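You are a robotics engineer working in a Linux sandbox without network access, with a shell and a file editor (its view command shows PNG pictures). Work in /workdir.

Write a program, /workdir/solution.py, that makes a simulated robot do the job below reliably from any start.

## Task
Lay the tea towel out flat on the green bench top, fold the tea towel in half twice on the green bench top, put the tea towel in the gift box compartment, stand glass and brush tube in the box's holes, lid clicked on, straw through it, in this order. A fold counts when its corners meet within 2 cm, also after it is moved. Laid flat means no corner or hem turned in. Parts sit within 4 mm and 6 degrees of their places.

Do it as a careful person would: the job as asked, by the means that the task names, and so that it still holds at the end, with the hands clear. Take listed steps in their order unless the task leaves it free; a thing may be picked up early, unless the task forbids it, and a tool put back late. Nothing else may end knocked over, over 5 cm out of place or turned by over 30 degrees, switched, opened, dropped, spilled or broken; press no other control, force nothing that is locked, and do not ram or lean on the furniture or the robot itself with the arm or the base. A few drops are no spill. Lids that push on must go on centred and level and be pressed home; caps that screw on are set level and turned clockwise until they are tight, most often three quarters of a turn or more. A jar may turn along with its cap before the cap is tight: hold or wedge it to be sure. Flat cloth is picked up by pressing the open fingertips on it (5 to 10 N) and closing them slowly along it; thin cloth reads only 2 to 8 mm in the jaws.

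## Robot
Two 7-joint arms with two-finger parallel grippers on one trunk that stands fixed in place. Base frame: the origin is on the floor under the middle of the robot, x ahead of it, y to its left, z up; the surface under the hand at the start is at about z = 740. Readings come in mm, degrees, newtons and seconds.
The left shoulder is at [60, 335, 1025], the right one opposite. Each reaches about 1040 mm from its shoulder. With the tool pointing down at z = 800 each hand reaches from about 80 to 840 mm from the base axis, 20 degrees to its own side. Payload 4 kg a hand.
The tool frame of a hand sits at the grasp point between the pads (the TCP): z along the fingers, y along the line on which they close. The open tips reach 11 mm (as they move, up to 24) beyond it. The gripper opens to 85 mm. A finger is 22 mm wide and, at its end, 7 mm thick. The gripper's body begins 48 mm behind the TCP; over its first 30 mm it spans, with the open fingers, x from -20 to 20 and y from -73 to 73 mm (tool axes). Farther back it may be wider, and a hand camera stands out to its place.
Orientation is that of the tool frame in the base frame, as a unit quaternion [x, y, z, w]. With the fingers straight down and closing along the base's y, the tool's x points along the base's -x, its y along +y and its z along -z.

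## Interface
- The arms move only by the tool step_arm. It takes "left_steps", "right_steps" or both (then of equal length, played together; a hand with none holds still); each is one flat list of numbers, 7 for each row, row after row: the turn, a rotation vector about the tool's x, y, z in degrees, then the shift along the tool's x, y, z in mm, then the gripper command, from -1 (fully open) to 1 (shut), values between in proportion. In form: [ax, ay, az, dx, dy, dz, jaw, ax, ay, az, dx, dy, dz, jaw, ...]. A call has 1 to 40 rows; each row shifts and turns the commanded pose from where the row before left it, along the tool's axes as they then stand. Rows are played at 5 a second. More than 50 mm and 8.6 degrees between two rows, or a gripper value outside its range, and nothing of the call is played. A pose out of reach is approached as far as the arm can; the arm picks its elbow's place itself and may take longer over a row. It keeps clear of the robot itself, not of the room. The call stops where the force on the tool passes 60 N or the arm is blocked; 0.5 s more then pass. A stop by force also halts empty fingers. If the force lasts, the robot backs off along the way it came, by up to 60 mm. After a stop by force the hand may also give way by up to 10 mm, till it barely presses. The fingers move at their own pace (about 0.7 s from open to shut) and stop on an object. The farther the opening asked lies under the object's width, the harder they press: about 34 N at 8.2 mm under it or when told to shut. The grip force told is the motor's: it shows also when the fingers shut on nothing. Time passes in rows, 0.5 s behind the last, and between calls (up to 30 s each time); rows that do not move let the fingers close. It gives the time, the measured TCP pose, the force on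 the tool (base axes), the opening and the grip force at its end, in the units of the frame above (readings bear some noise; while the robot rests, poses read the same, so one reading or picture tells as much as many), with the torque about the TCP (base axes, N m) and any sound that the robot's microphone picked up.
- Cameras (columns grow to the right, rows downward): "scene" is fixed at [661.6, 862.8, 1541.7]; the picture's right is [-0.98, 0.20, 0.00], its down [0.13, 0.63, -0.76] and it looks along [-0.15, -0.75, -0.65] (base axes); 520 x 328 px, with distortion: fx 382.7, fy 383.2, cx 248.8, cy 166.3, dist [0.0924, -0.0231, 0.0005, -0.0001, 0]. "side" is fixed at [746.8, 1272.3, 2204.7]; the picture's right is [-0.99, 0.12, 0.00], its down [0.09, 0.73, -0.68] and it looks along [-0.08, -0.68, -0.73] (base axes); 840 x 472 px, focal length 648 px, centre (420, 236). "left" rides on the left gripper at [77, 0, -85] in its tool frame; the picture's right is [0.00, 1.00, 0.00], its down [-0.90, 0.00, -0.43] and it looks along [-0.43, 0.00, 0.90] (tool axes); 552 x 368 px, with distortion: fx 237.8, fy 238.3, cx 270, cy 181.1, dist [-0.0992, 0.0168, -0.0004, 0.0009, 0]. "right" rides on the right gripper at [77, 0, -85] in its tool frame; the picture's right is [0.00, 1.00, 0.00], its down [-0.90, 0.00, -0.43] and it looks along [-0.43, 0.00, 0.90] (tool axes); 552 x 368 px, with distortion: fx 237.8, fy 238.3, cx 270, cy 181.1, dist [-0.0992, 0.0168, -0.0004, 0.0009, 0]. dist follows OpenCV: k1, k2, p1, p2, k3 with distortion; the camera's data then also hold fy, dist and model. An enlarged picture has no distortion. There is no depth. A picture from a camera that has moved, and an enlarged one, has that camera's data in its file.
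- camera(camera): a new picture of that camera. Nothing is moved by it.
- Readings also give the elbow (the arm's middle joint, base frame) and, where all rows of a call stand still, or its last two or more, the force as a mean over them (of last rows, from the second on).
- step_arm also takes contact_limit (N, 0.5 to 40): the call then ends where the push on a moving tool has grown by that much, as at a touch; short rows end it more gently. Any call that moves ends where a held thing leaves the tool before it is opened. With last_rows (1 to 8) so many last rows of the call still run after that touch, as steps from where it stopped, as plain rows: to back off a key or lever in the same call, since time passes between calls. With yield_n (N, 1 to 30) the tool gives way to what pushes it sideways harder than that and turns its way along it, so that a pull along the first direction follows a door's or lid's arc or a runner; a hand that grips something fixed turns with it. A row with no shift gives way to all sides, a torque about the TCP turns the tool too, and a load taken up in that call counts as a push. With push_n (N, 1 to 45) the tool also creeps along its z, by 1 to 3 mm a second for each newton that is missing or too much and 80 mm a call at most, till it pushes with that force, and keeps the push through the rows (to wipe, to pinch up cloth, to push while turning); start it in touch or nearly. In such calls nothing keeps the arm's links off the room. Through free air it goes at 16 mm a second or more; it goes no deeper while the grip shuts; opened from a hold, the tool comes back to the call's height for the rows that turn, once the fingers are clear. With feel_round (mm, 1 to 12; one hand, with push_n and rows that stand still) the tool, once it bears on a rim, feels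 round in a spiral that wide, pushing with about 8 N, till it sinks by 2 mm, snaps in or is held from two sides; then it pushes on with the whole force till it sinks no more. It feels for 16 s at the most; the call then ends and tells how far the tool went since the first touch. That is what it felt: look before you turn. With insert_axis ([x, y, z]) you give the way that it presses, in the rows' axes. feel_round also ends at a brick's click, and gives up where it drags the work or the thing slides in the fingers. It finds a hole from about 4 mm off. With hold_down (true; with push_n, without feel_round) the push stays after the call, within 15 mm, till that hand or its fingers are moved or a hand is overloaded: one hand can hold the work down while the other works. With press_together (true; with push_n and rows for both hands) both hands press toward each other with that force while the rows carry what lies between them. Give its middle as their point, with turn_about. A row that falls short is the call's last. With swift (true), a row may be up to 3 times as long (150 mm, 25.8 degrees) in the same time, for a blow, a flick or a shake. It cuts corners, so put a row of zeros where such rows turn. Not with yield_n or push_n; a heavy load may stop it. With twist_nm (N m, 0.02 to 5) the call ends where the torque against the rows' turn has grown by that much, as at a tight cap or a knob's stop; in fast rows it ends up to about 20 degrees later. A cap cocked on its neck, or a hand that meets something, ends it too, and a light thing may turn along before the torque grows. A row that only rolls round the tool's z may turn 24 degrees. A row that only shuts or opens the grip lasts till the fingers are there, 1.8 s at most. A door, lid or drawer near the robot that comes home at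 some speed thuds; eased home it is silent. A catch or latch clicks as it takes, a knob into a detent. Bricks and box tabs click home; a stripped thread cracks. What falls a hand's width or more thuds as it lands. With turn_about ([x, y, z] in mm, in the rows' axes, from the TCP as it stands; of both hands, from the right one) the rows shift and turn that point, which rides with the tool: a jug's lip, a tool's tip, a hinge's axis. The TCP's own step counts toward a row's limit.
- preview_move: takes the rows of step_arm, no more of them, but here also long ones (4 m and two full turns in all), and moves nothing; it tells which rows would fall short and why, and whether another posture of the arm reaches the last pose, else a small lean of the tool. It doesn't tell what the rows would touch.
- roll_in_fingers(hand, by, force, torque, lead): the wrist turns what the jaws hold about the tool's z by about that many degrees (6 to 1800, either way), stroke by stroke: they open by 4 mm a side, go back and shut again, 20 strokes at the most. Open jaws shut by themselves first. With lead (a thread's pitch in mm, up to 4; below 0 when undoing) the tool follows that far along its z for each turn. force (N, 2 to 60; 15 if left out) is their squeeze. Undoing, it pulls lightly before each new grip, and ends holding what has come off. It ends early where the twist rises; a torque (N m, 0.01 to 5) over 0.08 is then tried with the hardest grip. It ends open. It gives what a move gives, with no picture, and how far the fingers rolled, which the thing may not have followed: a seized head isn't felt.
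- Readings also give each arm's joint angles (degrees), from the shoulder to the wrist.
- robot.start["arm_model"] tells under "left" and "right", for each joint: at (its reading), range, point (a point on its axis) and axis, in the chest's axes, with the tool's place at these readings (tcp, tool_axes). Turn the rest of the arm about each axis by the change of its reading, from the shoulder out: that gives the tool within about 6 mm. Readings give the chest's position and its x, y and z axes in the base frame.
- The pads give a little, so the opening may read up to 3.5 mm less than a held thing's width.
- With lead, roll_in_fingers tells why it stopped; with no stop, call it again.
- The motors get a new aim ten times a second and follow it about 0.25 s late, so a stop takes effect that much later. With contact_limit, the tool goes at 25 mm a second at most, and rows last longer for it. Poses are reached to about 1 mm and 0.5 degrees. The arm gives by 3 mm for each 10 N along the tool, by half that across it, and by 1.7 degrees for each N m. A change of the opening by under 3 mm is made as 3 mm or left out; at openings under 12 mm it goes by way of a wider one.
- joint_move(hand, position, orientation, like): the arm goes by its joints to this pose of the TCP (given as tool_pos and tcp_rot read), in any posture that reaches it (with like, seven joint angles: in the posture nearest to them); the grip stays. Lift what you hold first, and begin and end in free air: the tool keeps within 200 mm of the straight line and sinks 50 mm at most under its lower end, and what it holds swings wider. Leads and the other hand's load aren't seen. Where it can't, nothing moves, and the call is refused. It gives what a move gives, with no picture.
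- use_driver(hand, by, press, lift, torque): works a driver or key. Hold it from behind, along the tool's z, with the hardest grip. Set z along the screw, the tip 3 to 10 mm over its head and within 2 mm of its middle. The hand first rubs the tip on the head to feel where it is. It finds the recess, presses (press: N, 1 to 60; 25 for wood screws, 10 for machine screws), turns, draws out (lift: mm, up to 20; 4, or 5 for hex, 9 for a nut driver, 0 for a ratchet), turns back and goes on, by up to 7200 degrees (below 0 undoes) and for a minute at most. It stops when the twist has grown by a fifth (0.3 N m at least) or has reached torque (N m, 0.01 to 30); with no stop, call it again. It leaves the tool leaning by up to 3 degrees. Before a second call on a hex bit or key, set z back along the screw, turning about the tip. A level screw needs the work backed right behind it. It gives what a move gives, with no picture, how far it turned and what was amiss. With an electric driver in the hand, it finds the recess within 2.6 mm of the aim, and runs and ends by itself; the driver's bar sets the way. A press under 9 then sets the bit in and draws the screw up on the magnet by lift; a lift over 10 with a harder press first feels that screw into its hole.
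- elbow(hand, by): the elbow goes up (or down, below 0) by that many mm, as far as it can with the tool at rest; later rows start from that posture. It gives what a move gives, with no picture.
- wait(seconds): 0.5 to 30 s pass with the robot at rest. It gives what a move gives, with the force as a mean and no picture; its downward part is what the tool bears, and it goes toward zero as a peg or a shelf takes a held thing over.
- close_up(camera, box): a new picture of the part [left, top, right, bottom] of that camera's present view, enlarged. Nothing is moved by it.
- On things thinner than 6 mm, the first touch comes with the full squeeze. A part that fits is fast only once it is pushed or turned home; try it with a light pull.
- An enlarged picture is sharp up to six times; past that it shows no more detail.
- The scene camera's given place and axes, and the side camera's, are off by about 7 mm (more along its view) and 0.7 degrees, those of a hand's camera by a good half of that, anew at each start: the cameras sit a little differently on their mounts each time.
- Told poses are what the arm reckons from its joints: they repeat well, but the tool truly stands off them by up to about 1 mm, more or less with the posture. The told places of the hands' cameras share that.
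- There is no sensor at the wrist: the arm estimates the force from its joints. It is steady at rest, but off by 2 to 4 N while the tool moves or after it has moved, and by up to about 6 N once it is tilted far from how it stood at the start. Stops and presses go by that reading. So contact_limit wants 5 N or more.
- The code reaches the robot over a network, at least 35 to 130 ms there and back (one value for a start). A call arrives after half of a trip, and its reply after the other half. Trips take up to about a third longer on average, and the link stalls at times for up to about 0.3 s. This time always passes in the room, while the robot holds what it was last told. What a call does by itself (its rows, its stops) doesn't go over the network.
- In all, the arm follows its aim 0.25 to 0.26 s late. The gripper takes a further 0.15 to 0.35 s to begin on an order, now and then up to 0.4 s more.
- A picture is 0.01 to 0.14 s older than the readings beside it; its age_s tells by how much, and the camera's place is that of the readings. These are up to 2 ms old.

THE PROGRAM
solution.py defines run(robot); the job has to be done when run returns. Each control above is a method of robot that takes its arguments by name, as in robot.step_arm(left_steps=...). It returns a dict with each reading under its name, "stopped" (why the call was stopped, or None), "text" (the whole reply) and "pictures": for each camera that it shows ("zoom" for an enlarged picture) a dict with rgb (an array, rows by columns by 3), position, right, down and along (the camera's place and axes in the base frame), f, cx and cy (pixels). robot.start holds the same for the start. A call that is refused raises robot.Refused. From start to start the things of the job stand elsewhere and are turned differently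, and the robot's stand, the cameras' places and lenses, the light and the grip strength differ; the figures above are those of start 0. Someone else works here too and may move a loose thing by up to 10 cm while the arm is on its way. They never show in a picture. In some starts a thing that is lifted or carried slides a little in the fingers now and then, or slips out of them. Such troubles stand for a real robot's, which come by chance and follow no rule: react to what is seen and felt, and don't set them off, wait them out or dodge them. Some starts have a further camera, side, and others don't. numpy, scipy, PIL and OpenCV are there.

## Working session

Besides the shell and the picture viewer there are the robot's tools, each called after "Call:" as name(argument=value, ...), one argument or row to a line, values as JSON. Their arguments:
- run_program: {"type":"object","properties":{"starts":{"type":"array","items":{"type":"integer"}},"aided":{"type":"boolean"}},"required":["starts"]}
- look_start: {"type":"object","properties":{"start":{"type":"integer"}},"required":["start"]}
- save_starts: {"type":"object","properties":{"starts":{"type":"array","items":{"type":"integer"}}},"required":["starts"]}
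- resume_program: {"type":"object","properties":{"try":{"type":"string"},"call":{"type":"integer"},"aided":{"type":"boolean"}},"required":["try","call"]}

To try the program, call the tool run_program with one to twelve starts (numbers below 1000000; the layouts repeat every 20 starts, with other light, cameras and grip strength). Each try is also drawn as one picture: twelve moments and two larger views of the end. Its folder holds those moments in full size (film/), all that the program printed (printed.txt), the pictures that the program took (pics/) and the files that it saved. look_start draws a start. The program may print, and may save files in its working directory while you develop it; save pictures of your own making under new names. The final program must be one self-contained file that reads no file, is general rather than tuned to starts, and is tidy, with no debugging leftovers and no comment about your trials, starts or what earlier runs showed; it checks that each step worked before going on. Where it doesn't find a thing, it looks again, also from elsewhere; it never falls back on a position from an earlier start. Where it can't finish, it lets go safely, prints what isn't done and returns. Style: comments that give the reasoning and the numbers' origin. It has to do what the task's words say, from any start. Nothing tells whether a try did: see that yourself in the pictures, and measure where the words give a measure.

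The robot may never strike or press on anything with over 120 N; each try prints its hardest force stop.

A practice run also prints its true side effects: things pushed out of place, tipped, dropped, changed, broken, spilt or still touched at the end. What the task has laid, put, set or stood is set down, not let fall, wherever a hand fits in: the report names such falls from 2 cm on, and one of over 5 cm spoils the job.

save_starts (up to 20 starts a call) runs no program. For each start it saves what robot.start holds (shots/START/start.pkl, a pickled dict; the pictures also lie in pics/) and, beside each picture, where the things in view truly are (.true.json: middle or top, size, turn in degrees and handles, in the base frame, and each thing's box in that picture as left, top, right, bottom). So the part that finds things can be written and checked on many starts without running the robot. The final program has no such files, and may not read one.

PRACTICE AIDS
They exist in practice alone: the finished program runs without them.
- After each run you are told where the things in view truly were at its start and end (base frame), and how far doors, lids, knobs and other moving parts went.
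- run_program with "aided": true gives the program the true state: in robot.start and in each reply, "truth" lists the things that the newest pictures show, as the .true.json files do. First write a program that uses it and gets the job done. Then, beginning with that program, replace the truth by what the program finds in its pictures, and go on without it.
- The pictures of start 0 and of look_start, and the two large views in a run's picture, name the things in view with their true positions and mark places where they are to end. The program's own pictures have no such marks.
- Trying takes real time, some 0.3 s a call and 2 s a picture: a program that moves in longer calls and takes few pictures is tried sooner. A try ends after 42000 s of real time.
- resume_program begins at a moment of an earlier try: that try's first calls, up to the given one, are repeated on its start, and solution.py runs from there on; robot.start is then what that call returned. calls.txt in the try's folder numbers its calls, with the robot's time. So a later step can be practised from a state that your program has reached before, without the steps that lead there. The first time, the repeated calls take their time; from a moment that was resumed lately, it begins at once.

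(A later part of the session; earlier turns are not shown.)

```bash
cd /workdir; cat f/c_arms.py f/d_eyes.py
```

```text
# ---------------------------------------------------------------- arms
# An aim is [x, y, z, yaw, lean x, lean y, opening]: the TCP, the hand's turn about the vertical
# (its camera then lies toward yaw + 180), the way and angle by which the fingers point off the
# vertical, and the opening. Yaws do not wrap: the left wrist turns through about 60..330 degrees,
# the right one through -330..-60.

CAMERA = np.array([77., 0., -85.])  # in the tool frame
CAMERA_TILT = 25.5  # a hand leaned by this much toward its camera's side looks straight down
WRIST_BACK = 309.5  # from the TCP to the wrist's centre, by the arm model
WRIST_REACH = 710.0  # shoulder to wrist: 735 with the elbow straight, less a reserve


def orientation(yaw, lean_x=0., lean_y=0.):
    return (Rotation.from_rotvec([lean_y, -lean_x, 0], degrees=True)
            * Rotation.from_euler('z', yaw, degrees=True) * Rotation.from_quat([0, 1, 0, 0]))


def finger_axis(lean):
    angle = np.radians(np.linalg.norm(lean, axis=-1, keepdims=True))
    return np.concatenate([np.radians(lean) * np.sinc(angle / np.pi), -np.cos(angle)], -1)


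def tip_length(opening):
    """How far the fingertips reach beyond the TCP: 24 shut and 11 open, as they swing on 57 mm links."""
    return 24 - 57.15 + np.sqrt(57.15 ** 2 - (opening / 2 - 5.5) ** 2)


def lean_to_reach(hand, point, lean=(0., 0.), way=None, reach=WRIST_REACH):
    """The lean, increased along way (away from the shoulder if None) until the point is in reach."""
    way = unit(np.asarray(point[:2]) - SHOULDER[hand][:2] if way is None else way)
    leans = np.asarray(lean) + np.arange(0, 60, 0.5)[:, None] * way
    needs = np.linalg.norm(point - WRIST_BACK * finger_axis(leans) - SHOULDER[hand], axis=1)
    return leans[int(np.argmin(np.maximum(needs, reach)))]


def raised(hand, aim, z):
    point = np.r_[aim[:2], max(aim[2], z)]
    return np.r_[point, aim[3], lean_to_reach(hand, point, aim[4:6], reach=715), aim[6]]


def view_aim(xy, z, yaw, tilt=CAMERA_TILT, opening=85.):
    """The aim that puts the hand's camera at xy, z."""
    lean = -tilt * toward(yaw)
    return np.array([*(np.array([*xy, z]) - orientation(yaw, *lean).apply(CAMERA)), yaw, *lean, opening])


class Arms:
    """Plays paths of aims as rows of step_arm."""

    def __init__(self, robot):
        self.robot, self.state, self.heard = robot, robot.start, ''
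        self.aim = {}
        for hand in HANDS:
            # The last joint's angle, counted from the forearm's heading, tells on which turn the yaw is.
            roll = (180 - self.state[hand + '_joint angles'][6]) * (1 if hand == 'left' else -1)
            yaw = heading(self.position(hand) - self.state[hand + '_elbow']) + roll
            self.aim[hand] = np.array([0, 0, 0, yaw, 0, 0, self.opening(hand)], float)
            self._aim_as_measured(hand)

    def position(self, hand):
        return np.array(self.state[hand + '_tool_pos'], float)

    def rotation(self, hand):
        return Rotation.from_quat(self.state[hand + '_tcp_rot'])

    def opening(self, hand):
        return self.state[hand + '_gripper_width']

    def force(self, hand):
        return np.array(self.state[hand + '_wrist_force'], float)

    def tip(self, hand):
        return self.position(hand) + self.rotation(hand).apply([0, 0, tip_length(self.aim[hand][6])])

    def shifted(self, hand, dx=0., dy=0., dz=0., opening=KEEP):
        return np.array([*(self.aim[hand][:3] + [dx, dy, dz]), *self.aim[hand][3:6], opening])

    def lifted(self, hand, z):
        """The present aim, raised to the height z at least; the hand leans further if the reach asks for it."""
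        return raised(hand, self.aim[hand], z)

    def _aim_as_measured(self, hand):
        down = self.rotation(hand).apply([0, 0, 1])
        lean = unit(down[:2]) * np.degrees(np.arccos(min(1, -down[2])))
        yaw = 180 - (orientation(180, *lean).inv() * self.rotation(hand)).as_rotvec(degrees=True)[2]
        self.aim[hand] = np.array([*self.position(hand), nearest(yaw, self.aim[hand][3]), *lean, self.aim[hand][6]])

    def _rows(self, paths, speed):
        """Cuts the paths into rows of at most speed mm and 8 degrees; the hands reach their aims together."""
        rows = {hand: [self.aim[hand]] for hand in paths}
        for k in range(max(map(len, paths.values()))):
            steps = {hand: np.nan_to_num(path[min(k, len(path) - 1)] - rows[hand][-1]) for hand, path in paths.items()}
            pace = speed[k] if np.ndim(speed) else speed
            count = int(np.ceil(max(max(1, length(s[:3]) / pace, length(s[3:6]) / 8) for s in steps.values()) - 1e-6))
            for hand, step in steps.items():
                start = rows[hand][-1]
                rows[hand] += [start + step * (i + 1) / count for i in range(count)]
        return {hand: aims[1:] for hand, aims in rows.items()}

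    def _play(self, rows, **options):
        for hand, aims in rows.items():
            steps = []
            for aim in aims:
                into_tool = orientation(*self.aim[hand][3:6]).inv()
                steps += [*(into_tool * orientation(*aim[3:6])).as_rotvec(degrees=True),
                          *into_tool.apply(aim[:3] - self.aim[hand][:3]), np.clip(1 - aim[6] / 42.5, -1, 1)]
                self.aim[hand] = aim.copy()
            options[hand + '_steps'] = [float(s) for s in steps]
        self.state = self.robot.step_arm(**options)
        self.heard += str(self.state.get('heard', ''))
        if self.state['stopped'] and 'as much as was asked' not in self.state['stopped']: log('  STOP', self.state['stopped'][:150])  #DBG
        extra = [l for l in self.state['text'].split('\n') if l and not l.startswith(('left_', 'right_', 'time_s', 'chest', 'truth', 'left joints', 'right joints', 'stopped in', 'stops so far'))]  #DBG
        if extra: log('  TEXT', ' | '.join(extra)[:300])  #DBG
        return self.state['stopped']

    def _short(self, hands):
        return any(length(self.position(hand) - self.aim[hand][:3]) > 14 for hand in hands)

    def unwind(self, hand):
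        """Near the trunk the shoulder or the wrist may swing over into its mirror posture, in which joints
        soon meet their ends. This brings an empty hand high over the bench and the arm back from there."""
        joints, side = self.state[hand + '_joint angles'], 1 if hand == 'left' else -1
        if joints[1] < -25 or max(abs(joints[2]), abs(joints[4])) > 125:
            log('  UNWIND', hand, joints)  #DBG
            self.move(may_stop=True, **{hand: [self.lifted(hand, 950), [480, 335 * side, 1100, 180 * side, 0, 0, KEEP]]})
            try:
                self.state = self.robot.joint_move(hand=hand, position=[480, 335 * side, 1100], like=[0, 25, 0, 80, 0, 75, 0],
                                                   orientation=orientation(180).as_quat().tolist())
            except self.robot.Refused:
                return
            self.aim[hand][3] = 180 * side
            self._aim_as_measured(hand)
            log('  UNWOUND', self.state[hand + '_joint angles'])  #DBG

    def move(self, speed=45, rest=0, keep=False, may_stop=False, left=None, right=None, **options):
        """Moves through the aims of one hand or both and rests for so many rows. With keep, the next move
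        goes on from the commanded pose, which keeps up a press; else from the measured one, which
        takes up the arm's error. Gives the reason of a stop; without may_stop, a stop is a failure."""
        paths = {hand: np.atleast_2d(np.array(path, float))
                 for hand, path in zip(HANDS, (left, right)) if path is not None}
        rows = {hand: aims + aims[-1:] * rest for hand, aims in self._rows(paths, speed).items()}
        stop = None
        while not stop and any(rows.values()):
            part = {hand: aims[:40] for hand, aims in rows.items()}
            stop, done = self._play(part, **options), 40
            if stop:
                row = re.search(r'row (\d+)', stop)
                done = int(row.group(1)) if row else 1
                for hand, aims in part.items():
                    self.aim[hand][[3, 6]] = aims[min(max(done, 1), len(aims)) - 1][[3, 6]]
                    self._aim_as_measured(hand)
            elif not options and self._short(part):  # it may only be late, as when its elbow swings
                log('  SHORT', [(h, self.position(h), self.aim[h].round(), self.state[h + '_joint angles']) for h in part])  #DBG
                stop = self._play({hand: aims[-1:] * 5 for hand, aims in part.items()})
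                stop = stop or ('the arm does not reach its aim' if self._short(part) else None)
            rows = {hand: aims[done:] for hand, aims in rows.items()}
            if stop and 'left the tool' in stop:
                # Also told when cloth merely shifts in the jaws: go on, the callers check their grips.
                stop = None
                if any(rows.values()):
                    rows = self._rows({hand: np.array(aims) for hand, aims in rows.items()}, 49)
        if stop or not (keep or 'contact_limit' in options):
            for hand in paths:
                self._aim_as_measured(hand)
        if stop and not may_stop:
            raise Failed(stop)
        return stop


# ---------------------------------------------------------------- finding things
# Pictures are balanced so that the bench has this colour; the classes are then told by the ratios
# red/green and blue/green: bench 0.75 and 0.91, insert 1.2 and 0.74, lid 1.42 and 0.68, tray 0.68 and 1.55.

BENCH_COLOUR = np.array([78., 104., 95.])


def ratios(rgb):
    green = np.maximum(rgb[..., 1], 1)
    return rgb[..., 0] / green, rgb[..., 2] / green, green


def is_green(rgb):
    r, b, g = ratios(rgb)
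    return (r < 0.86) & (b < 1.15) & (g > 25)


def is_white(rgb):
    r, b, g = ratios(rgb)
    return (abs(r - 1) < 0.12) & (abs(b - 1) < 0.13) & (g > 95)


def is_brown(rgb):
    r, b, g = ratios(rgb)
    return (r > 1.08) & (r < 1.33) & (b < 0.85) & (g > 55)


def is_orange(rgb):
    r, b, g = ratios(rgb)
    return (r > 1.28) & (b < 0.82) & (g > 35)


def is_blue(rgb):
    r, b, g = ratios(rgb)
    return (b > 1.25) & (r < 0.85) & (g > 25)


def is_dark(rgb):
    return np.nan_to_num(rgb.max(-1), nan=255) < 55


def is_dark_line(rgb):
    grey = np.nan_to_num(rgb.mean(-1), nan=80)
    return np.tanh(cv2.morphologyEx(grey, cv2.MORPH_BLACKHAT, np.ones((9, 9))) / 25)


def square(centre, half, step):
    """A 2D array of points round centre; rows run along -x and columns along -y, as seen from above."""
    span = np.arange(half, -half - 0.01, -step)
    return np.stack(np.meshgrid(span, span, indexing='ij'), -1) + centre


def blobs(mask, grid):
    """The points of each connected patch, the largest first."""
    count, labels, stats, _ = cv2.connectedComponentsWithStats(mask.astype(np.uint8))
    return [grid[labels == i] for i in 1 + np.argsort(-stats[1:, cv2.CC_STAT_AREA])[:8]]


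def rectangle(points):
    """Centre, long axis, length and width of the smallest rectangle round the points."""
    centre, (a, b), angle = cv2.minAreaRect(points.astype(np.float32))
    return np.array(centre), toward(angle if a >= b else angle + 90), max(a, b), min(a, b)


# A round feature: its height and radius (as triangulated from the hand cameras), the width of its
# line if it shows as one, its colour class, and the radii between which that class holds and fails.
Round = namedtuple('Round', 'name z radius line colour holds fails')
BIG_HOLE = Round("the glass's hole", 770, 29.5, 0, is_brown, (31, 34), (0, 18))
SMALL_HOLE = Round("the tube's hole", 770, 11.5, 0, is_brown, (13, 20), (0, 10))
GLASS = Round('the glass', 857, 25.45, 1.8, is_dark_line, (24.6, 26), (20, 23))
TUBE = Round('the brush tube', 857, 10.5, 0, is_white, (0, 9), (13, 18))
LID = Round('the lid', 762, 27.5, 0, is_orange, (8, 25), (30, 35))
STRAW = Round('the straw', 900, 3.15, 0, is_dark, (0, 2.4), (3.4, 6))

Sight = namedtuple('Sight', 'xy z pixels')


def find_round(picture, thing, near, search, z=None, share=0.5):
    """Looks for a round feature within search mm of near, first by its colours and then by its edge.
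    Gives its centre at the expected height, and the height that its apparent size tells; or None."""
    z = thing.z if z is None else z
    step = float(np.clip(thing.radius / 8, 0.4, 0.6 if thing.line else 1.5))
    outer = max(thing.holds[1], thing.fails[1])
    grid = square(near, search + outer, step)
    radii = np.linalg.norm(square(0, step * np.ceil(outer / step), step), axis=-1)
    holds, fails = [(radii >= low) & (radii <= high) for low, high in (thing.holds, thing.fails)]
    match = cv2.filter2D(thing.colour(picture.colour(grid, z)).astype(np.float32), -1,
                         holds / holds.sum() - fails / fails.sum(), borderType=cv2.BORDER_CONSTANT)
    match[np.linalg.norm(grid - near, axis=-1) > search] = 0
    for _ in range(3):
        guess = grid.reshape(-1, 2)[match.argmax()]
        if match.max() < 0.15:
            break
        centre, seen, radius, points = picture.circle(guess, z, thing.radius, min(5, thing.radius * 0.6), thing.line)
        if CFG.get('verbose'): log('    round', thing.name, 'match', round(float(match.max()), 2), guess, centre, 'seen', round(seen, 2), 'r', round(radius, 2))  #DBG
        if seen >= share and abs(radius - thing.radius) < 0.6 + 0.03 * thing.radius:
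            above = picture.position[2]
            return Sight(centre, above - (above - z) * thing.radius / radius, picture.pixel(points, z))
        match[np.linalg.norm(grid - guess, axis=-1) < 6] = 0
    return None


class Eyes:
    """The hand cameras, with their mounts and colour balance as learnt."""

    def __init__(self, arms):
        self.arms = arms
        self.mount = {hand: np.zeros(6) for hand in HANDS}
        self.gain = {hand: np.ones(3) for hand in HANDS}
        self.truth = {}  #DBG

    def _picture(self, hand, reply):
        data = next(iter(reply['pictures'].values()))
        rgb = data['rgb'][::3, ::3].astype(float)
        bench = rgb[is_green(rgb * self.gain[hand]) & (rgb[..., 1] > 45)]
        if len(bench) > rgb[..., 0].size / 10:
            self.gain[hand] = BENCH_COLOUR / np.median(bench, axis=0)
        NSHOT[0] += 1; self.truth.update({t['name']: t for t in reply.get('truth', [])}); self.fresh = {t['name']: t for t in reply.get('truth', [])}  #DBG
        tag = CFG.pop('tag', ''); cv2.imwrite(f's{NSHOT[0]:02d}_{tag}.png', data['rgb'][..., ::-1])  #DBG
        pickle.dump(dict(data={k: v for k, v in data.items() if k != 'rgb'}, mount=self.mount[hand], gain=self.gain[hand], truth=self.fresh, hand=hand, aim=self.arms.aim, t=self.arms.state['time_s']), open(f's{NSHOT[0]:02d}_{tag}.pkl', 'wb'))  #DBG
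        return Picture(data, self.mount[hand], self.gain[hand])

    def wide(self, hand='left'):
        return self._picture(hand, self.arms.robot.camera(camera=hand))

    def ahead(self, hand='left'):
        """An enlarged picture of the part of the view that lies clear of the fingers."""
        return self._picture(hand, self.arms.robot.close_up(camera=hand, box=[85, 0, 465, 226]))

    def close(self, xy, z, half, hand='left'):
        """An enlarged picture that shows about half mm all round a point."""
        rotation = self.arms.rotation(hand)
        c, s = toward(CAMERA_TILT)
        axes = rotation.apply([[0, 1, 0], [-c, 0, -s], [-s, 0, c]])
        x, y, depth = axes @ (np.array([*xy, z]) - self.arms.position(hand) - rotation.apply(CAMERA))
        scale = 238 / max(depth, 30)  # the focal length in pixels, near enough to frame the picture
        size = int(np.clip(half * scale, 46, 183))
        u, v = int(np.clip(276 + x * scale, size, 551 - size)), int(np.clip(184 + y * scale, size, 367 - size))
        return self._picture(hand, self.arms.robot.close_up(camera=hand, box=[u - size, v - size, u + size, v + size]))

    def calibrate(self, hand, tray):
        """A camera sits up to 8 mm off its told place. Three views of the parts in the tray, from
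        different sides and heights, agree only with the true mount."""
        things, sights = (LID, TUBE, GLASS), []
        for yaw, height in ((90, 1090), (170, 1120), (250, 1075)):
            self.arms.move(**{hand: view_aim(tray + [20, 0], height, yaw if hand == 'left' else -yaw, tilt=14)})
            CFG['tag'] = 'calib'  #DBG
            picture = self.close(tray, 810, 175, hand)
            bare = {key: value for key, value in picture.data.items() if key != 'rgb'}
            sights += [(k, bare, sight) for k, thing in enumerate(things)
                       if (sight := find_round(picture, thing, tray, 160))]

        def misses(p):
            return [np.linalg.norm(Picture(bare, p[:6]).place(sight.pixels, things[k].z) - p[6 + 2 * k:8 + 2 * k], axis=1)
                    - things[k].radius for k, bare, sight in sights]

        first = {k: sight.xy for k, _, sight in sights}
        while len(sights) >= 6:
            # The priors are the stated spreads (4 mm, 0.4 degrees) against 0.5 mm for an edge point.
            fit = least_squares(lambda p: np.concatenate([p[:3] / 4, p[3:6] / 0.4, *misses(p)]),
                                np.r_[np.zeros(6), np.ravel([first.get(k, tray) for k in range(3)])], loss='soft_l1', f_scale=0.6)
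            errors = [np.sqrt(np.mean(miss ** 2)) for miss in misses(fit.x)]
            log('calib', hand, fit.x[:6].round(2).tolist(), len(sights), 'worst', round(max(errors), 2), [(fit.x[6 + 2 * k:8 + 2 * k] - self.truth[n]['centre'][:2]).round(1).tolist() for k, n in enumerate(('dark gift lid', 'green brush tube', 'gift glass')) if n in self.truth])  #DBG
            if max(errors) < 0.8:
                self.mount[hand] = fit.x[:6]
                return True
            del sights[np.argmax(errors)]  # such as one that the picture's border cut
        return False
```

```bash
cd /workdir; cat f/e_scene.py f/f_towel.py
```

```text
# ---------------------------------------------------------------- box and tray

# big and small are the holes; axis points from the insert into the compartment.
Box = namedtuple('Box', 'big small axis insert compartment corners')
Tray = namedtuple('Tray', 'centre axis corners')
BOX_RIM = BENCH + 40
PARKED = [400, -430, 1080, -150, 0, 0, 85]  # the right hand, out of the left one's way and view
LOOKOUTS = ((520, 80), (480, -100), (600, 200))


def corners_of(centre, axis, long, wide):
    return np.array([centre + a * long / 2 * axis + b * wide / 2 * left_of(axis) for a in (-1, 1) for b in (-1, 1)])


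def box_in(eyes, picture, hand):
    """The box, told by its brown insert (280 x 70) and the two holes in it, 80 mm apart; or None."""
    grid = square(np.array([560., 50.]), 480, 2)
    for points in blobs(is_brown(picture.colour(grid, BIG_HOLE.z)), grid):
        middle, along, long, wide = rectangle(points)
        if not (200 < long < 320 and 45 < wide < 110):
            continue
        CFG['tag'] = 'insert'  #DBG
        closer = eyes.close(middle, BIG_HOLE.z, 165, hand)
        big = find_round(closer, BIG_HOLE, middle, 130)
        small = big and find_round(closer, SMALL_HOLE, big.xy + 80 * np.sign((middle - big.xy) @ along) * along, 20)
        if small:
            along = unit(small.xy - big.xy)
            insert = small.xy + 15.5 * along
            sides = [picture.colour(square(insert + 100 * sign * left_of(along), 30, 3), BENCH + 10) for sign in (1, -1)]
            axis = left_of(along) * (1 if is_white(sides[0]).mean() > is_white(sides[1]).mean() else -1)
            # The box is 300 x 290; its middle lies 109 mm and the compartment's 145 mm from the holes' line.
            return Box(big.xy, small.xy, axis, insert, insert + 145 * axis, corners_of(insert + 109 * axis, axis, 300, 290))
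    return None


def tray_in(picture):
    """The blue tray (280 x 95), its axis pointing away from the lid's end, else to the right; or None."""
    grid = square(np.array([500., 0.]), 400, 2)
    blue = cv2.morphologyEx(is_blue(picture.colour(grid, BENCH + 10)).astype(np.uint8), cv2.MORPH_CLOSE, np.ones((9, 9)))
    for points in blobs(blue, grid):
        centre, axis, long, wide = rectangle(points)
        if 240 < long < 330 and 75 < wide < 130:
            lid = [is_orange(picture.colour(square(centre + s * 100 * axis, 20, 2), LID.z)).mean() for s in (1, -1)]
            axis = axis * (np.sign(lid[1] - lid[0]) if max(lid) > 0.3 else -np.sign(axis[1]))
            return Tray(centre, axis, corners_of(centre, axis, 280, 95))
    return None


def survey(arms, eyes, hand='left'):
    """Finds box and tray from high above, from further places if need be."""
    box = tray = None
    for place in LOOKOUTS:
        arms.unwind(hand)
        arms.move(**{'right': PARKED, hand: view_aim(place, 1280, 165 if hand == 'left' else -195)})
        CFG['tag'] = 'survey'  #DBG
        picture = eyes.wide(hand)
        box, tray = box or box_in(eyes, picture, hand), tray or tray_in(picture)
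        if box and tray:
            log('survey box', box.compartment, heading(box.axis), 'tray', tray.centre, heading(tray.axis), 'true', [(eyes.truth[n].get('top') or eyes.truth[n]['centre'])[:2] + [eyes.truth[n]['yaw']] for n in ('gift box compartment', 'narrow parts tray') if n in eyes.truth])  #DBG
            return box, tray
    raise Failed('the %s was not found' % ('tray' if box else 'gift box'))


# ---------------------------------------------------------------- seeing the towel
# The towel is white with red stripes, a double one along each long hem and a single one along each
# short hem. Its size is as measured when it lies flat.

LONG, SHORT = 435., 290.
CLOTH_TOP = BENCH + 3


def is_cloth(rgb):
    return (ratios(rgb)[0] > 0.87) & (rgb[..., 0] > 85)


def is_red(rgb):
    r, b, _ = ratios(rgb)
    return (r > 1.4) & (b > 0.8)


def bench_edge(picture):
    """The x of the bench's near edge to the left of the robot, where dark floor turns into green; or None."""
    grid = square(np.array([270., 660.]), 130, 0.5)[::-1]
    colours = picture.colour(grid, BENCH)
    green = is_green(colours) & (colours[..., 1] > 0.75 * BENCH_COLOUR[1])
    floor = ~green & (colours[..., 0] < 90)
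    steps = cv2.blur(green.astype(np.float32), (1, 21), anchor=(0, 0)) * cv2.blur(floor.astype(np.float32), (1, 21), anchor=(0, 20))
    found = grid[steps.argmax(0), 0, 0][steps.max(0) > 0.7]
    return float(np.median(found)) if len(found) > 60 else None


class Towel:
    """The towel as one picture shows it: the bright patch with the most red in it, laid on a grid."""
    STEP = 1.5

    def __init__(self, picture, centre, nearest_x, box=None, z=CLOTH_TOP):
        self.grid = square(np.asarray(centre, float), 390, self.STEP)
        colours = picture.colour(self.grid, z)
        bright = (is_cloth(colours) & (self.grid[..., 0] > nearest_x)).astype(np.uint8)
        if box:  # as white as the towel: blot out its foot and its rim
            both = np.vstack([box.corners, picture.place(picture.pixel(box.corners, BOX_RIM), z)])
            hull = cv2.convexHull(np.int32(self._index(both)[:, ::-1]))
            cv2.polylines(cv2.fillConvexPoly(bright, hull, 0), [hull], True, 0, 12)
        bright = cv2.morphologyEx(bright, cv2.MORPH_CLOSE, np.ones((3, 3)))
        count, labels = cv2.connectedComponents(bright)
        reds = np.bincount(labels[is_red(colours)], minlength=count + 1)[1:]
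        self.seen = reds.max() * self.STEP ** 2 > 300
        if not self.seen:
            return
        border = max(cv2.findContours((labels == 1 + reds.argmax()).astype(np.uint8), cv2.RETR_EXTERNAL,
                                      cv2.CHAIN_APPROX_NONE)[0], key=len)
        self.cloth = cv2.fillPoly(np.zeros_like(bright), [border], 1) > 0
        self.white = self.cloth & (colours[..., 1] > 0.72 * np.nanmedian(colours[self.cloth][:, 1])) & (ratios(colours)[0] < 1.15)
        self.outline = self.grid[border[:, 0, 1], border[:, 0, 0]]
        self.whole = not np.isnan(colours[cv2.dilate(self.cloth.astype(np.uint8), np.ones((7, 7))) > 0]).any()
        self.area = self.cloth.sum() * self.STEP ** 2
        self.centre, self.axis, self.long, self.wide = rectangle(self.outline)

    def _index(self, points):
        return np.round((self.grid[0, 0] - points) / self.STEP).astype(int)

    def _cloth_round(self, point, radius):
        points = self.grid[self.cloth]
        return points[np.linalg.norm(points - point, axis=1) < radius]

    def farthest(self, way):
        return self.outline[np.argmax(self.outline @ way)]

    def tongue(self, allowed):
        """The allowed point of the outline that is most likely a free corner: a sharp one, and best
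        one at which the stripes cross. Gives it and the way it points."""
        disc = np.linalg.norm(square(0, 60, self.STEP), axis=-1) < 60
        share = cv2.filter2D(self.cloth.astype(np.float32), -1, disc / disc.sum(), borderType=cv2.BORDER_CONSTANT)
        blunt, tips = share[tuple(self._index(self.outline).T)] + ~allowed(self.outline), []
        for _ in range(6):
            tip = self.outline[blunt.argmin()]
            tips.append((blunt.min() - 0.1 * (330 < self.corner_patch(tip) < 650), *tip))
            blunt[np.linalg.norm(self.outline - tip, axis=1) < 40] = 2
        self.tips = tips  #DBG
        tip = np.array(min(tips)[1:])
        return tip, self.pointing(tip)

    def pointing(self, tip):
        return unit(tip - self._cloth_round(tip, 60).mean(0))

    def corners(self, along):
        """For a rectangular outline whose length lies about along: the corners at its rear end, right and
        left, then those at its front end, left and right."""
        axis = self.axis * np.sign(self.axis @ along)
        return np.array([self.farthest(a * axis + b * left_of(axis)) for a, b in ((-1, -1), (-1, 1), (1, 1), (1, -1))])

    def frame(self, along):
        """The corners of the rectangle round it, in the same order."""
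        return corners_of(self.centre, self.axis * np.sign(self.axis @ along), self.long, self.wide)[[0, 1, 3, 2]]

    def corner_patch(self, corner):
        """The area of the white patch that the stripes cut off at a corner. It shrinks if the corner is
        turned in, and it is lost if the stripes do not cross there."""
        _, labels, stats, middles = cv2.connectedComponentsWithStats(self.white.astype(np.uint8), connectivity=4)
        areas = stats[:, cv2.CC_STAT_AREA] * self.STEP ** 2
        near = np.linalg.norm(middles[:, ::-1] - self._index(corner), axis=1) * self.STEP < 22
        return float(max(areas[near & (areas < 900)], default=0))
```

```bash
cd /workdir; cat f/g_cloth.py
```

```text
# ---------------------------------------------------------------- handling cloth

X, Y = np.array([1., 0.]), np.array([0., 1.])


def tip_aim(hand, xy, height, yaw, opening=0., lean=(0., 0.), way=None, reach=WRIST_REACH):
    """The aim that puts the fingertips' lowest edge at xy, height over the bench. The hand leans further
    along way if the reach asks for it."""
    lean = lean_to_reach(hand, np.array([*xy, BENCH + 24 + height]), lean, way, reach)
    tip = np.array([*xy, BENCH + height + 9 * np.sin(np.radians(length(lean)))])
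    return np.array([*(tip - tip_length(opening) * finger_axis(lean)), yaw, *lean, opening])


def level_way(hand, xy, yaw):
    """The way in which a hand can lean for reach while both its fingertips stay level."""
    return toward(yaw) * np.sign(toward(yaw) @ (xy - SHOULDER[hand][:2]))


def with_jaw(aim, opening):
    """The gripper lags a row behind the arm, so it is often told the next row's opening."""
    return np.r_[aim[:6], opening]


def between(keys, parts):
    keys = np.array(keys, float)
    return [a + (b - a) * (i + 1) / parts for a, b in zip(keys, keys[1:]) for i in range(parts)]


def hover(arms, aims):
    """Brings hands to these aims from above; if they come from afar, then over the height of the straw."""
    paths = {}
    for hand, aim in aims.items():
        arms.unwind(hand)
        now = arms.aim[hand]
        clear = 950 if length(aim[:2] - now[:2]) > 200 and min(aim[1], now[1]) < 280 else 810
        paths[hand] = [raised(hand, now, clear), raised(hand, aim, clear), aim]
    arms.move(keep=True, **paths)


def holds(arms, hand):
    """Two layers read 2 to 3 mm in the jaws and four about 5; empty jaws read under 0.7."""
    return arms.aim[hand][6] == 0 and 0.9 < arms.opening(hand) < 25


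# The middle between the fingertips goes from start to end while they shut from the opening; level
# is the height of what the cloth lies on.
Pinch = namedtuple('Pinch', 'start end yaw opening level', defaults=[0])
PRESS = 2.4  # mm under the bench's top, which gives 5 to 10 N


def tip_pinch(tip, way, yaw, more):
    """Takes a corner that points along way from both its sides."""
    at = tip - (24 + 5 * more) * way
    return Pinch(at, at, yaw, 58 + 8 * more)


def hem_pinch(corner, along, inward, usual_yaw, more):
    """Takes a hem beside its corner. The outer finger starts on the bench and pushes the hem up against
    the inner one, which stays where it is."""
    opening = 52 + 8 * more
    start = corner + 27 * along + (opening / 2 - 6) * inward
    return Pinch(start, start + (opening / 2 - 4) * inward, nearest(heading(along), usual_yaw, 180), opening)


def pinch_aim(hand, spot, opening, height):
    travel, tilt = spot.end - spot.start, np.zeros(2)
    if length(travel):  # the outer finger has to be the lower one; the tilt also adds some reach
        tilt = lean_to_reach(hand, np.array([*spot.end, BENCH + 24]), 2 * unit(travel), travel, 724)
        outward = unit(travel) @ unit(spot.end - SHOULDER[hand][:2]) > 0.7
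        tilt = unit(tilt) * min(length(tilt), 7 if outward else 2)
    at = spot.start + travel * min(1, (spot.opening - opening) / (spot.opening - 4))
    height += spot.level + 0.6 * np.radians(length(tilt)) * max(0, opening / 2 - 9)
    return tip_aim(hand, at, height, spot.yaw, opening, tilt, level_way(hand, spot.start, spot.yaw), 724)


def pinch(arms, spots):
    """Presses the open fingertips on the cloth, shuts them along it and lifts a little. Gives the hands that missed."""
    at = lambda height: {hand: pinch_aim(hand, spot, spot.opening, height) for hand, spot in spots.items()}
    hover(arms, at(55))
    arms.move(speed=30, keep=True, **at(9))
    arms.move(speed=6, keep=True, **at(-PRESS))
    f0 = {h: arms.force(h)[2] for h in spots}  #DBG
    count, paths = int(np.ceil((max(spot.opening for spot in spots.values()) - 14) / 11.5)), {}
    for hand, spot in spots.items():
        openings = [*np.linspace(spot.opening, 14, count + 1), 0, 0]
        path = [with_jaw(pinch_aim(hand, spot, a, -PRESS), b) for a, b in zip(openings, openings[1:])]
        # Rows that stand still would wait for the fingers, so each one shifts a little.
        if length(spot.end - spot.start):
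            path[0][:2] += 2 * unit(spot.end - spot.start)
        else:
            for i in range(count + 1):
                path[i][:2] += (2 if i == 0 else (-1) ** i) * toward(spot.yaw)
        paths[hand] = path + [pinch_aim(hand, spot, 0, height) for height in (2 - PRESS, 3, 13, 25)]
    arms.move(**paths)
    for h in spots: log('  PINCH', h, 'OK' if holds(arms, h) else 'MISS', spots[h].start, 'yaw', round(spots[h].yaw), 'W', spots[h].opening, 'lean', arms.aim[h][4:6], 'F', f0[h], 'w', arms.opening(h))  #DBG
    return [hand for hand in spots if not holds(arms, hand)]


def take(arms, spots_for):
    """Pinches at spots_for(0); a hand that misses tries again, with a wider and deeper pinch."""
    todo = list(spots_for(0))
    for more in range(3):
        todo = pinch(arms, {hand: spots_for(more)[hand] for hand in todo})
        if not todo:
            return
    raise Failed('the towel could not be pinched')


def set_down(arms, hand):
    """Lowers the cloth that a hand holds to the bench, opens and rises."""
    xy, aim = arms.tip(hand)[:2], arms.aim[hand]
    slant = abs(arms.rotation(hand).apply([0, 1, 0])[2]) * 17
    at = lambda height, opening: tip_aim(hand, xy, height, aim[3], opening, aim[4:6])
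    arms.move(**{hand: [at(15, 0), at(10, 0), with_jaw(at(10, 0), 34), at(11 + slant, 34), at(21 + slant, 34), at(85, 34)]})


class Line:
    """Both hands as they hold one line of the towel. A pose is x and y of the line's middle, the fingertips'
    height, the heading from the right hand to the left one, their distance, and the angle by which
    the fingers point away from the robot."""

    def __init__(self, arms):
        right, left = arms.tip('right'), arms.tip('left')
        middle, across = (right + left) / 2, (left - right)[:2]
        self.arms, self.span = arms, length(across)
        self.pose = np.array([*middle[:2], middle[2] - BENCH, heading(across), self.span, 0])
        self.yaw = {hand: arms.aim[hand][3] - heading(across) for hand in HANDS}

    def _aim(self, hand, pose, opening=0.):
        xy = pose[:2] + (1 if hand == 'left' else -1) * pose[4] / 2 * toward(pose[3])
        lean = -pose[5] * left_of(toward(pose[3]))
        if hand == 'right':  # close to the trunk its wrist has to keep off the left shoulder
            lean = lean + unit(xy - SHOULDER[hand][:2]) * np.clip((300 - xy[0]) / 4, 0, 25) * np.clip(pose[2] / 120, 0, 1)
        return tip_aim(hand, xy, pose[2], pose[3] + self.yaw[hand], opening, lean, reach=705)

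    def go(self, poses, speed, rest=0):
        paths = {hand: [] for hand in HANDS}
        for pose in poses:
            step = np.nan_to_num(pose - self.pose)
            way = length(step[:3]) + abs(np.radians(step[3])) * self.pose[4] / 2 + abs(step[4]) / 2
            count = int(np.ceil(max(1, way / speed, abs(step[3]) / 7, abs(step[5]) / 7)))
            for hand in HANDS:
                paths[hand] += [self._aim(hand, self.pose + step * (i + 1) / count) for i in range(count)]
            self.pose = self.pose + step
        self.arms.move(speed=49, rest=rest, **paths)
        if not all(holds(self.arms, hand) for hand in HANDS):
            raise Failed('the towel slipped out of the fingers')

    def let_go(self, rows):
        """Each row gives the shift along x, the rise, the opening that the fingers have by then and the one
        they are told."""
        self.arms.move(**{hand: [with_jaw(self._aim(hand, self.pose + [ahead, 0, rise, 0, 0, 0], opening), told)
                                 for ahead, rise, opening, told in rows] for hand in HANDS})


def slide(arms, paths, height):
    """Presses the open fingertips on the cloth and slides it along the bench. A path is a start and an end,
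    each x, y and yaw. All layers under the fingertips move as one."""
    at = lambda hand, p, z: tip_aim(hand, p[:2], z, p[2], 85, way=level_way(hand, np.array(p[:2]), p[2]), reach=705)
    hover(arms, {hand: at(hand, path[0], 60) for hand, path in paths.items()})
    arms.move(speed=30, keep=True, **{hand: at(hand, path[0], 16) for hand, path in paths.items()})
    arms.move(speed=6, keep=True, **{hand: at(hand, path[0], height) for hand, path in paths.items()})
    f0 = [arms.force(h)[2] for h in paths]  #DBG
    steps = [np.subtract(end, start) for start, end in paths.values()]
    count = int(np.ceil(max(max(1, length(step[:2]) / 14, abs(step[2]) / 5) for step in steps)))
    arms.move(keep=True, rest=1, **{hand: [at(hand, p, height) for p in between(path, count)] for hand, path in paths.items()})
    log('  slide', [np.round(p).tolist() for p in paths.values()], 'F', f0, [arms.force(h).tolist() for h in paths])  #DBG
    arms.move(speed=[8, 40], **{hand: [at(hand, path[1], 14), at(hand, path[1], 70)] for hand, path in paths.items()})


def iron(arms, corners):
    """Strokes each corner outward with the shut fingertips, just over the cloth; that unrolls a curled one."""
    paths = []
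    for k, corner in enumerate(corners):
        out = unit(unit(corner - corners[k - 1]) + unit(corner - corners[k - 3]))
        reach = corner - SHOULDER['left'][:2]
        yaw = nearest(heading(out) + 90, 180 + heading(reach), 180)
        lean = -max(0, 285 - length(reach)) / 5 * unit(reach)  # the wrist cannot come closer to the shoulder
        paths += [tip_aim('left', corner + ahead * out, height, yaw, lean=lean)
                  for ahead, height in ((-58, 45), (-58, 10), (-48, 2.8), (12, 2.8), (20, 45))]
    hover(arms, {'left': paths[0]})
    arms.move(left=paths, speed=[45, 25, 13, 16, 45] * len(corners))


def pad_aim(point, yaw, lean, opening):
    """For a leaned hand with one finger under the other: the aim that puts the lower pad's tip at a point."""
    across = orientation(yaw, *lean).apply([0, 1, 0])
    tcp = point - tip_length(opening) * finger_axis(lean) + opening / 2 * across * np.sign(across[2])
    return np.array([*tcp, yaw, *lean, opening])


def clamp(arms, at):
    """Takes cloth that stands out over the bench's edge by its faces, which unlike a pinch leaves its layers
    as they lie. The lower finger comes in well under the cloth, which may droop, rises to at, and the upper one shuts on it."""
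    aim = lambda back, rise, opening=80., tilt=57: pad_aim(np.array([at[0] - back, at[1], BENCH + rise]), 270, tilt * X, opening)
    hover(arms, {'left': aim(60, 70, tilt=30)})
    arms.move(left=[aim(65, -5), aim(60, -42)], keep=True)
    arms.move(left=aim(0, -42), speed=14, keep=True)
    arms.move(left=[aim(0, -2, opening) for opening in np.linspace(80, 0, 8)] + [aim(0, rise, 0) for rise in (0, 2, 4)],
              speed=11, keep=True)
    log('  CLAMP', arms.opening('left'), arms.force('left'), [int(q) for q in arms.state['left_joint angles']])  #DBG
    if not holds(arms, 'left'):
        raise Failed("the towel could not be taken at the bench's edge")


def lead(arms, aims, speed, rest=0, **other):
    """Moves the cloth that the left hand holds."""
    arms.move(left=aims, speed=speed, rest=rest, keep=True, **other)
    if not holds(arms, 'left'):
        raise Failed('the towel slipped out of the fingers')


def unclamp(arms):
    """Opens a little and draws the lower finger out from under the cloth."""
    aim, tip = arms.aim['left'].copy(), arms.tip('left')
    at = lambda back, rise, opening=24: pad_aim(tip + [*(-back * unit(aim[4:6])), rise], aim[3], aim[4:6], opening)
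    arms.move(left=[with_jaw(at(0, 2, 0), 24), at(1, 2), at(3, 2), at(10, 3), at(26, 12)], speed=10, keep=True)
    xy, height = arms.tip('left')[:2], arms.tip('left')[2] - BENCH
    arms.move(left=[tip_aim('left', xy, height + up, aim[3], 24, share * aim[4:6]) for up, share in ((40, 0.8), (130, 0))], speed=35)
```

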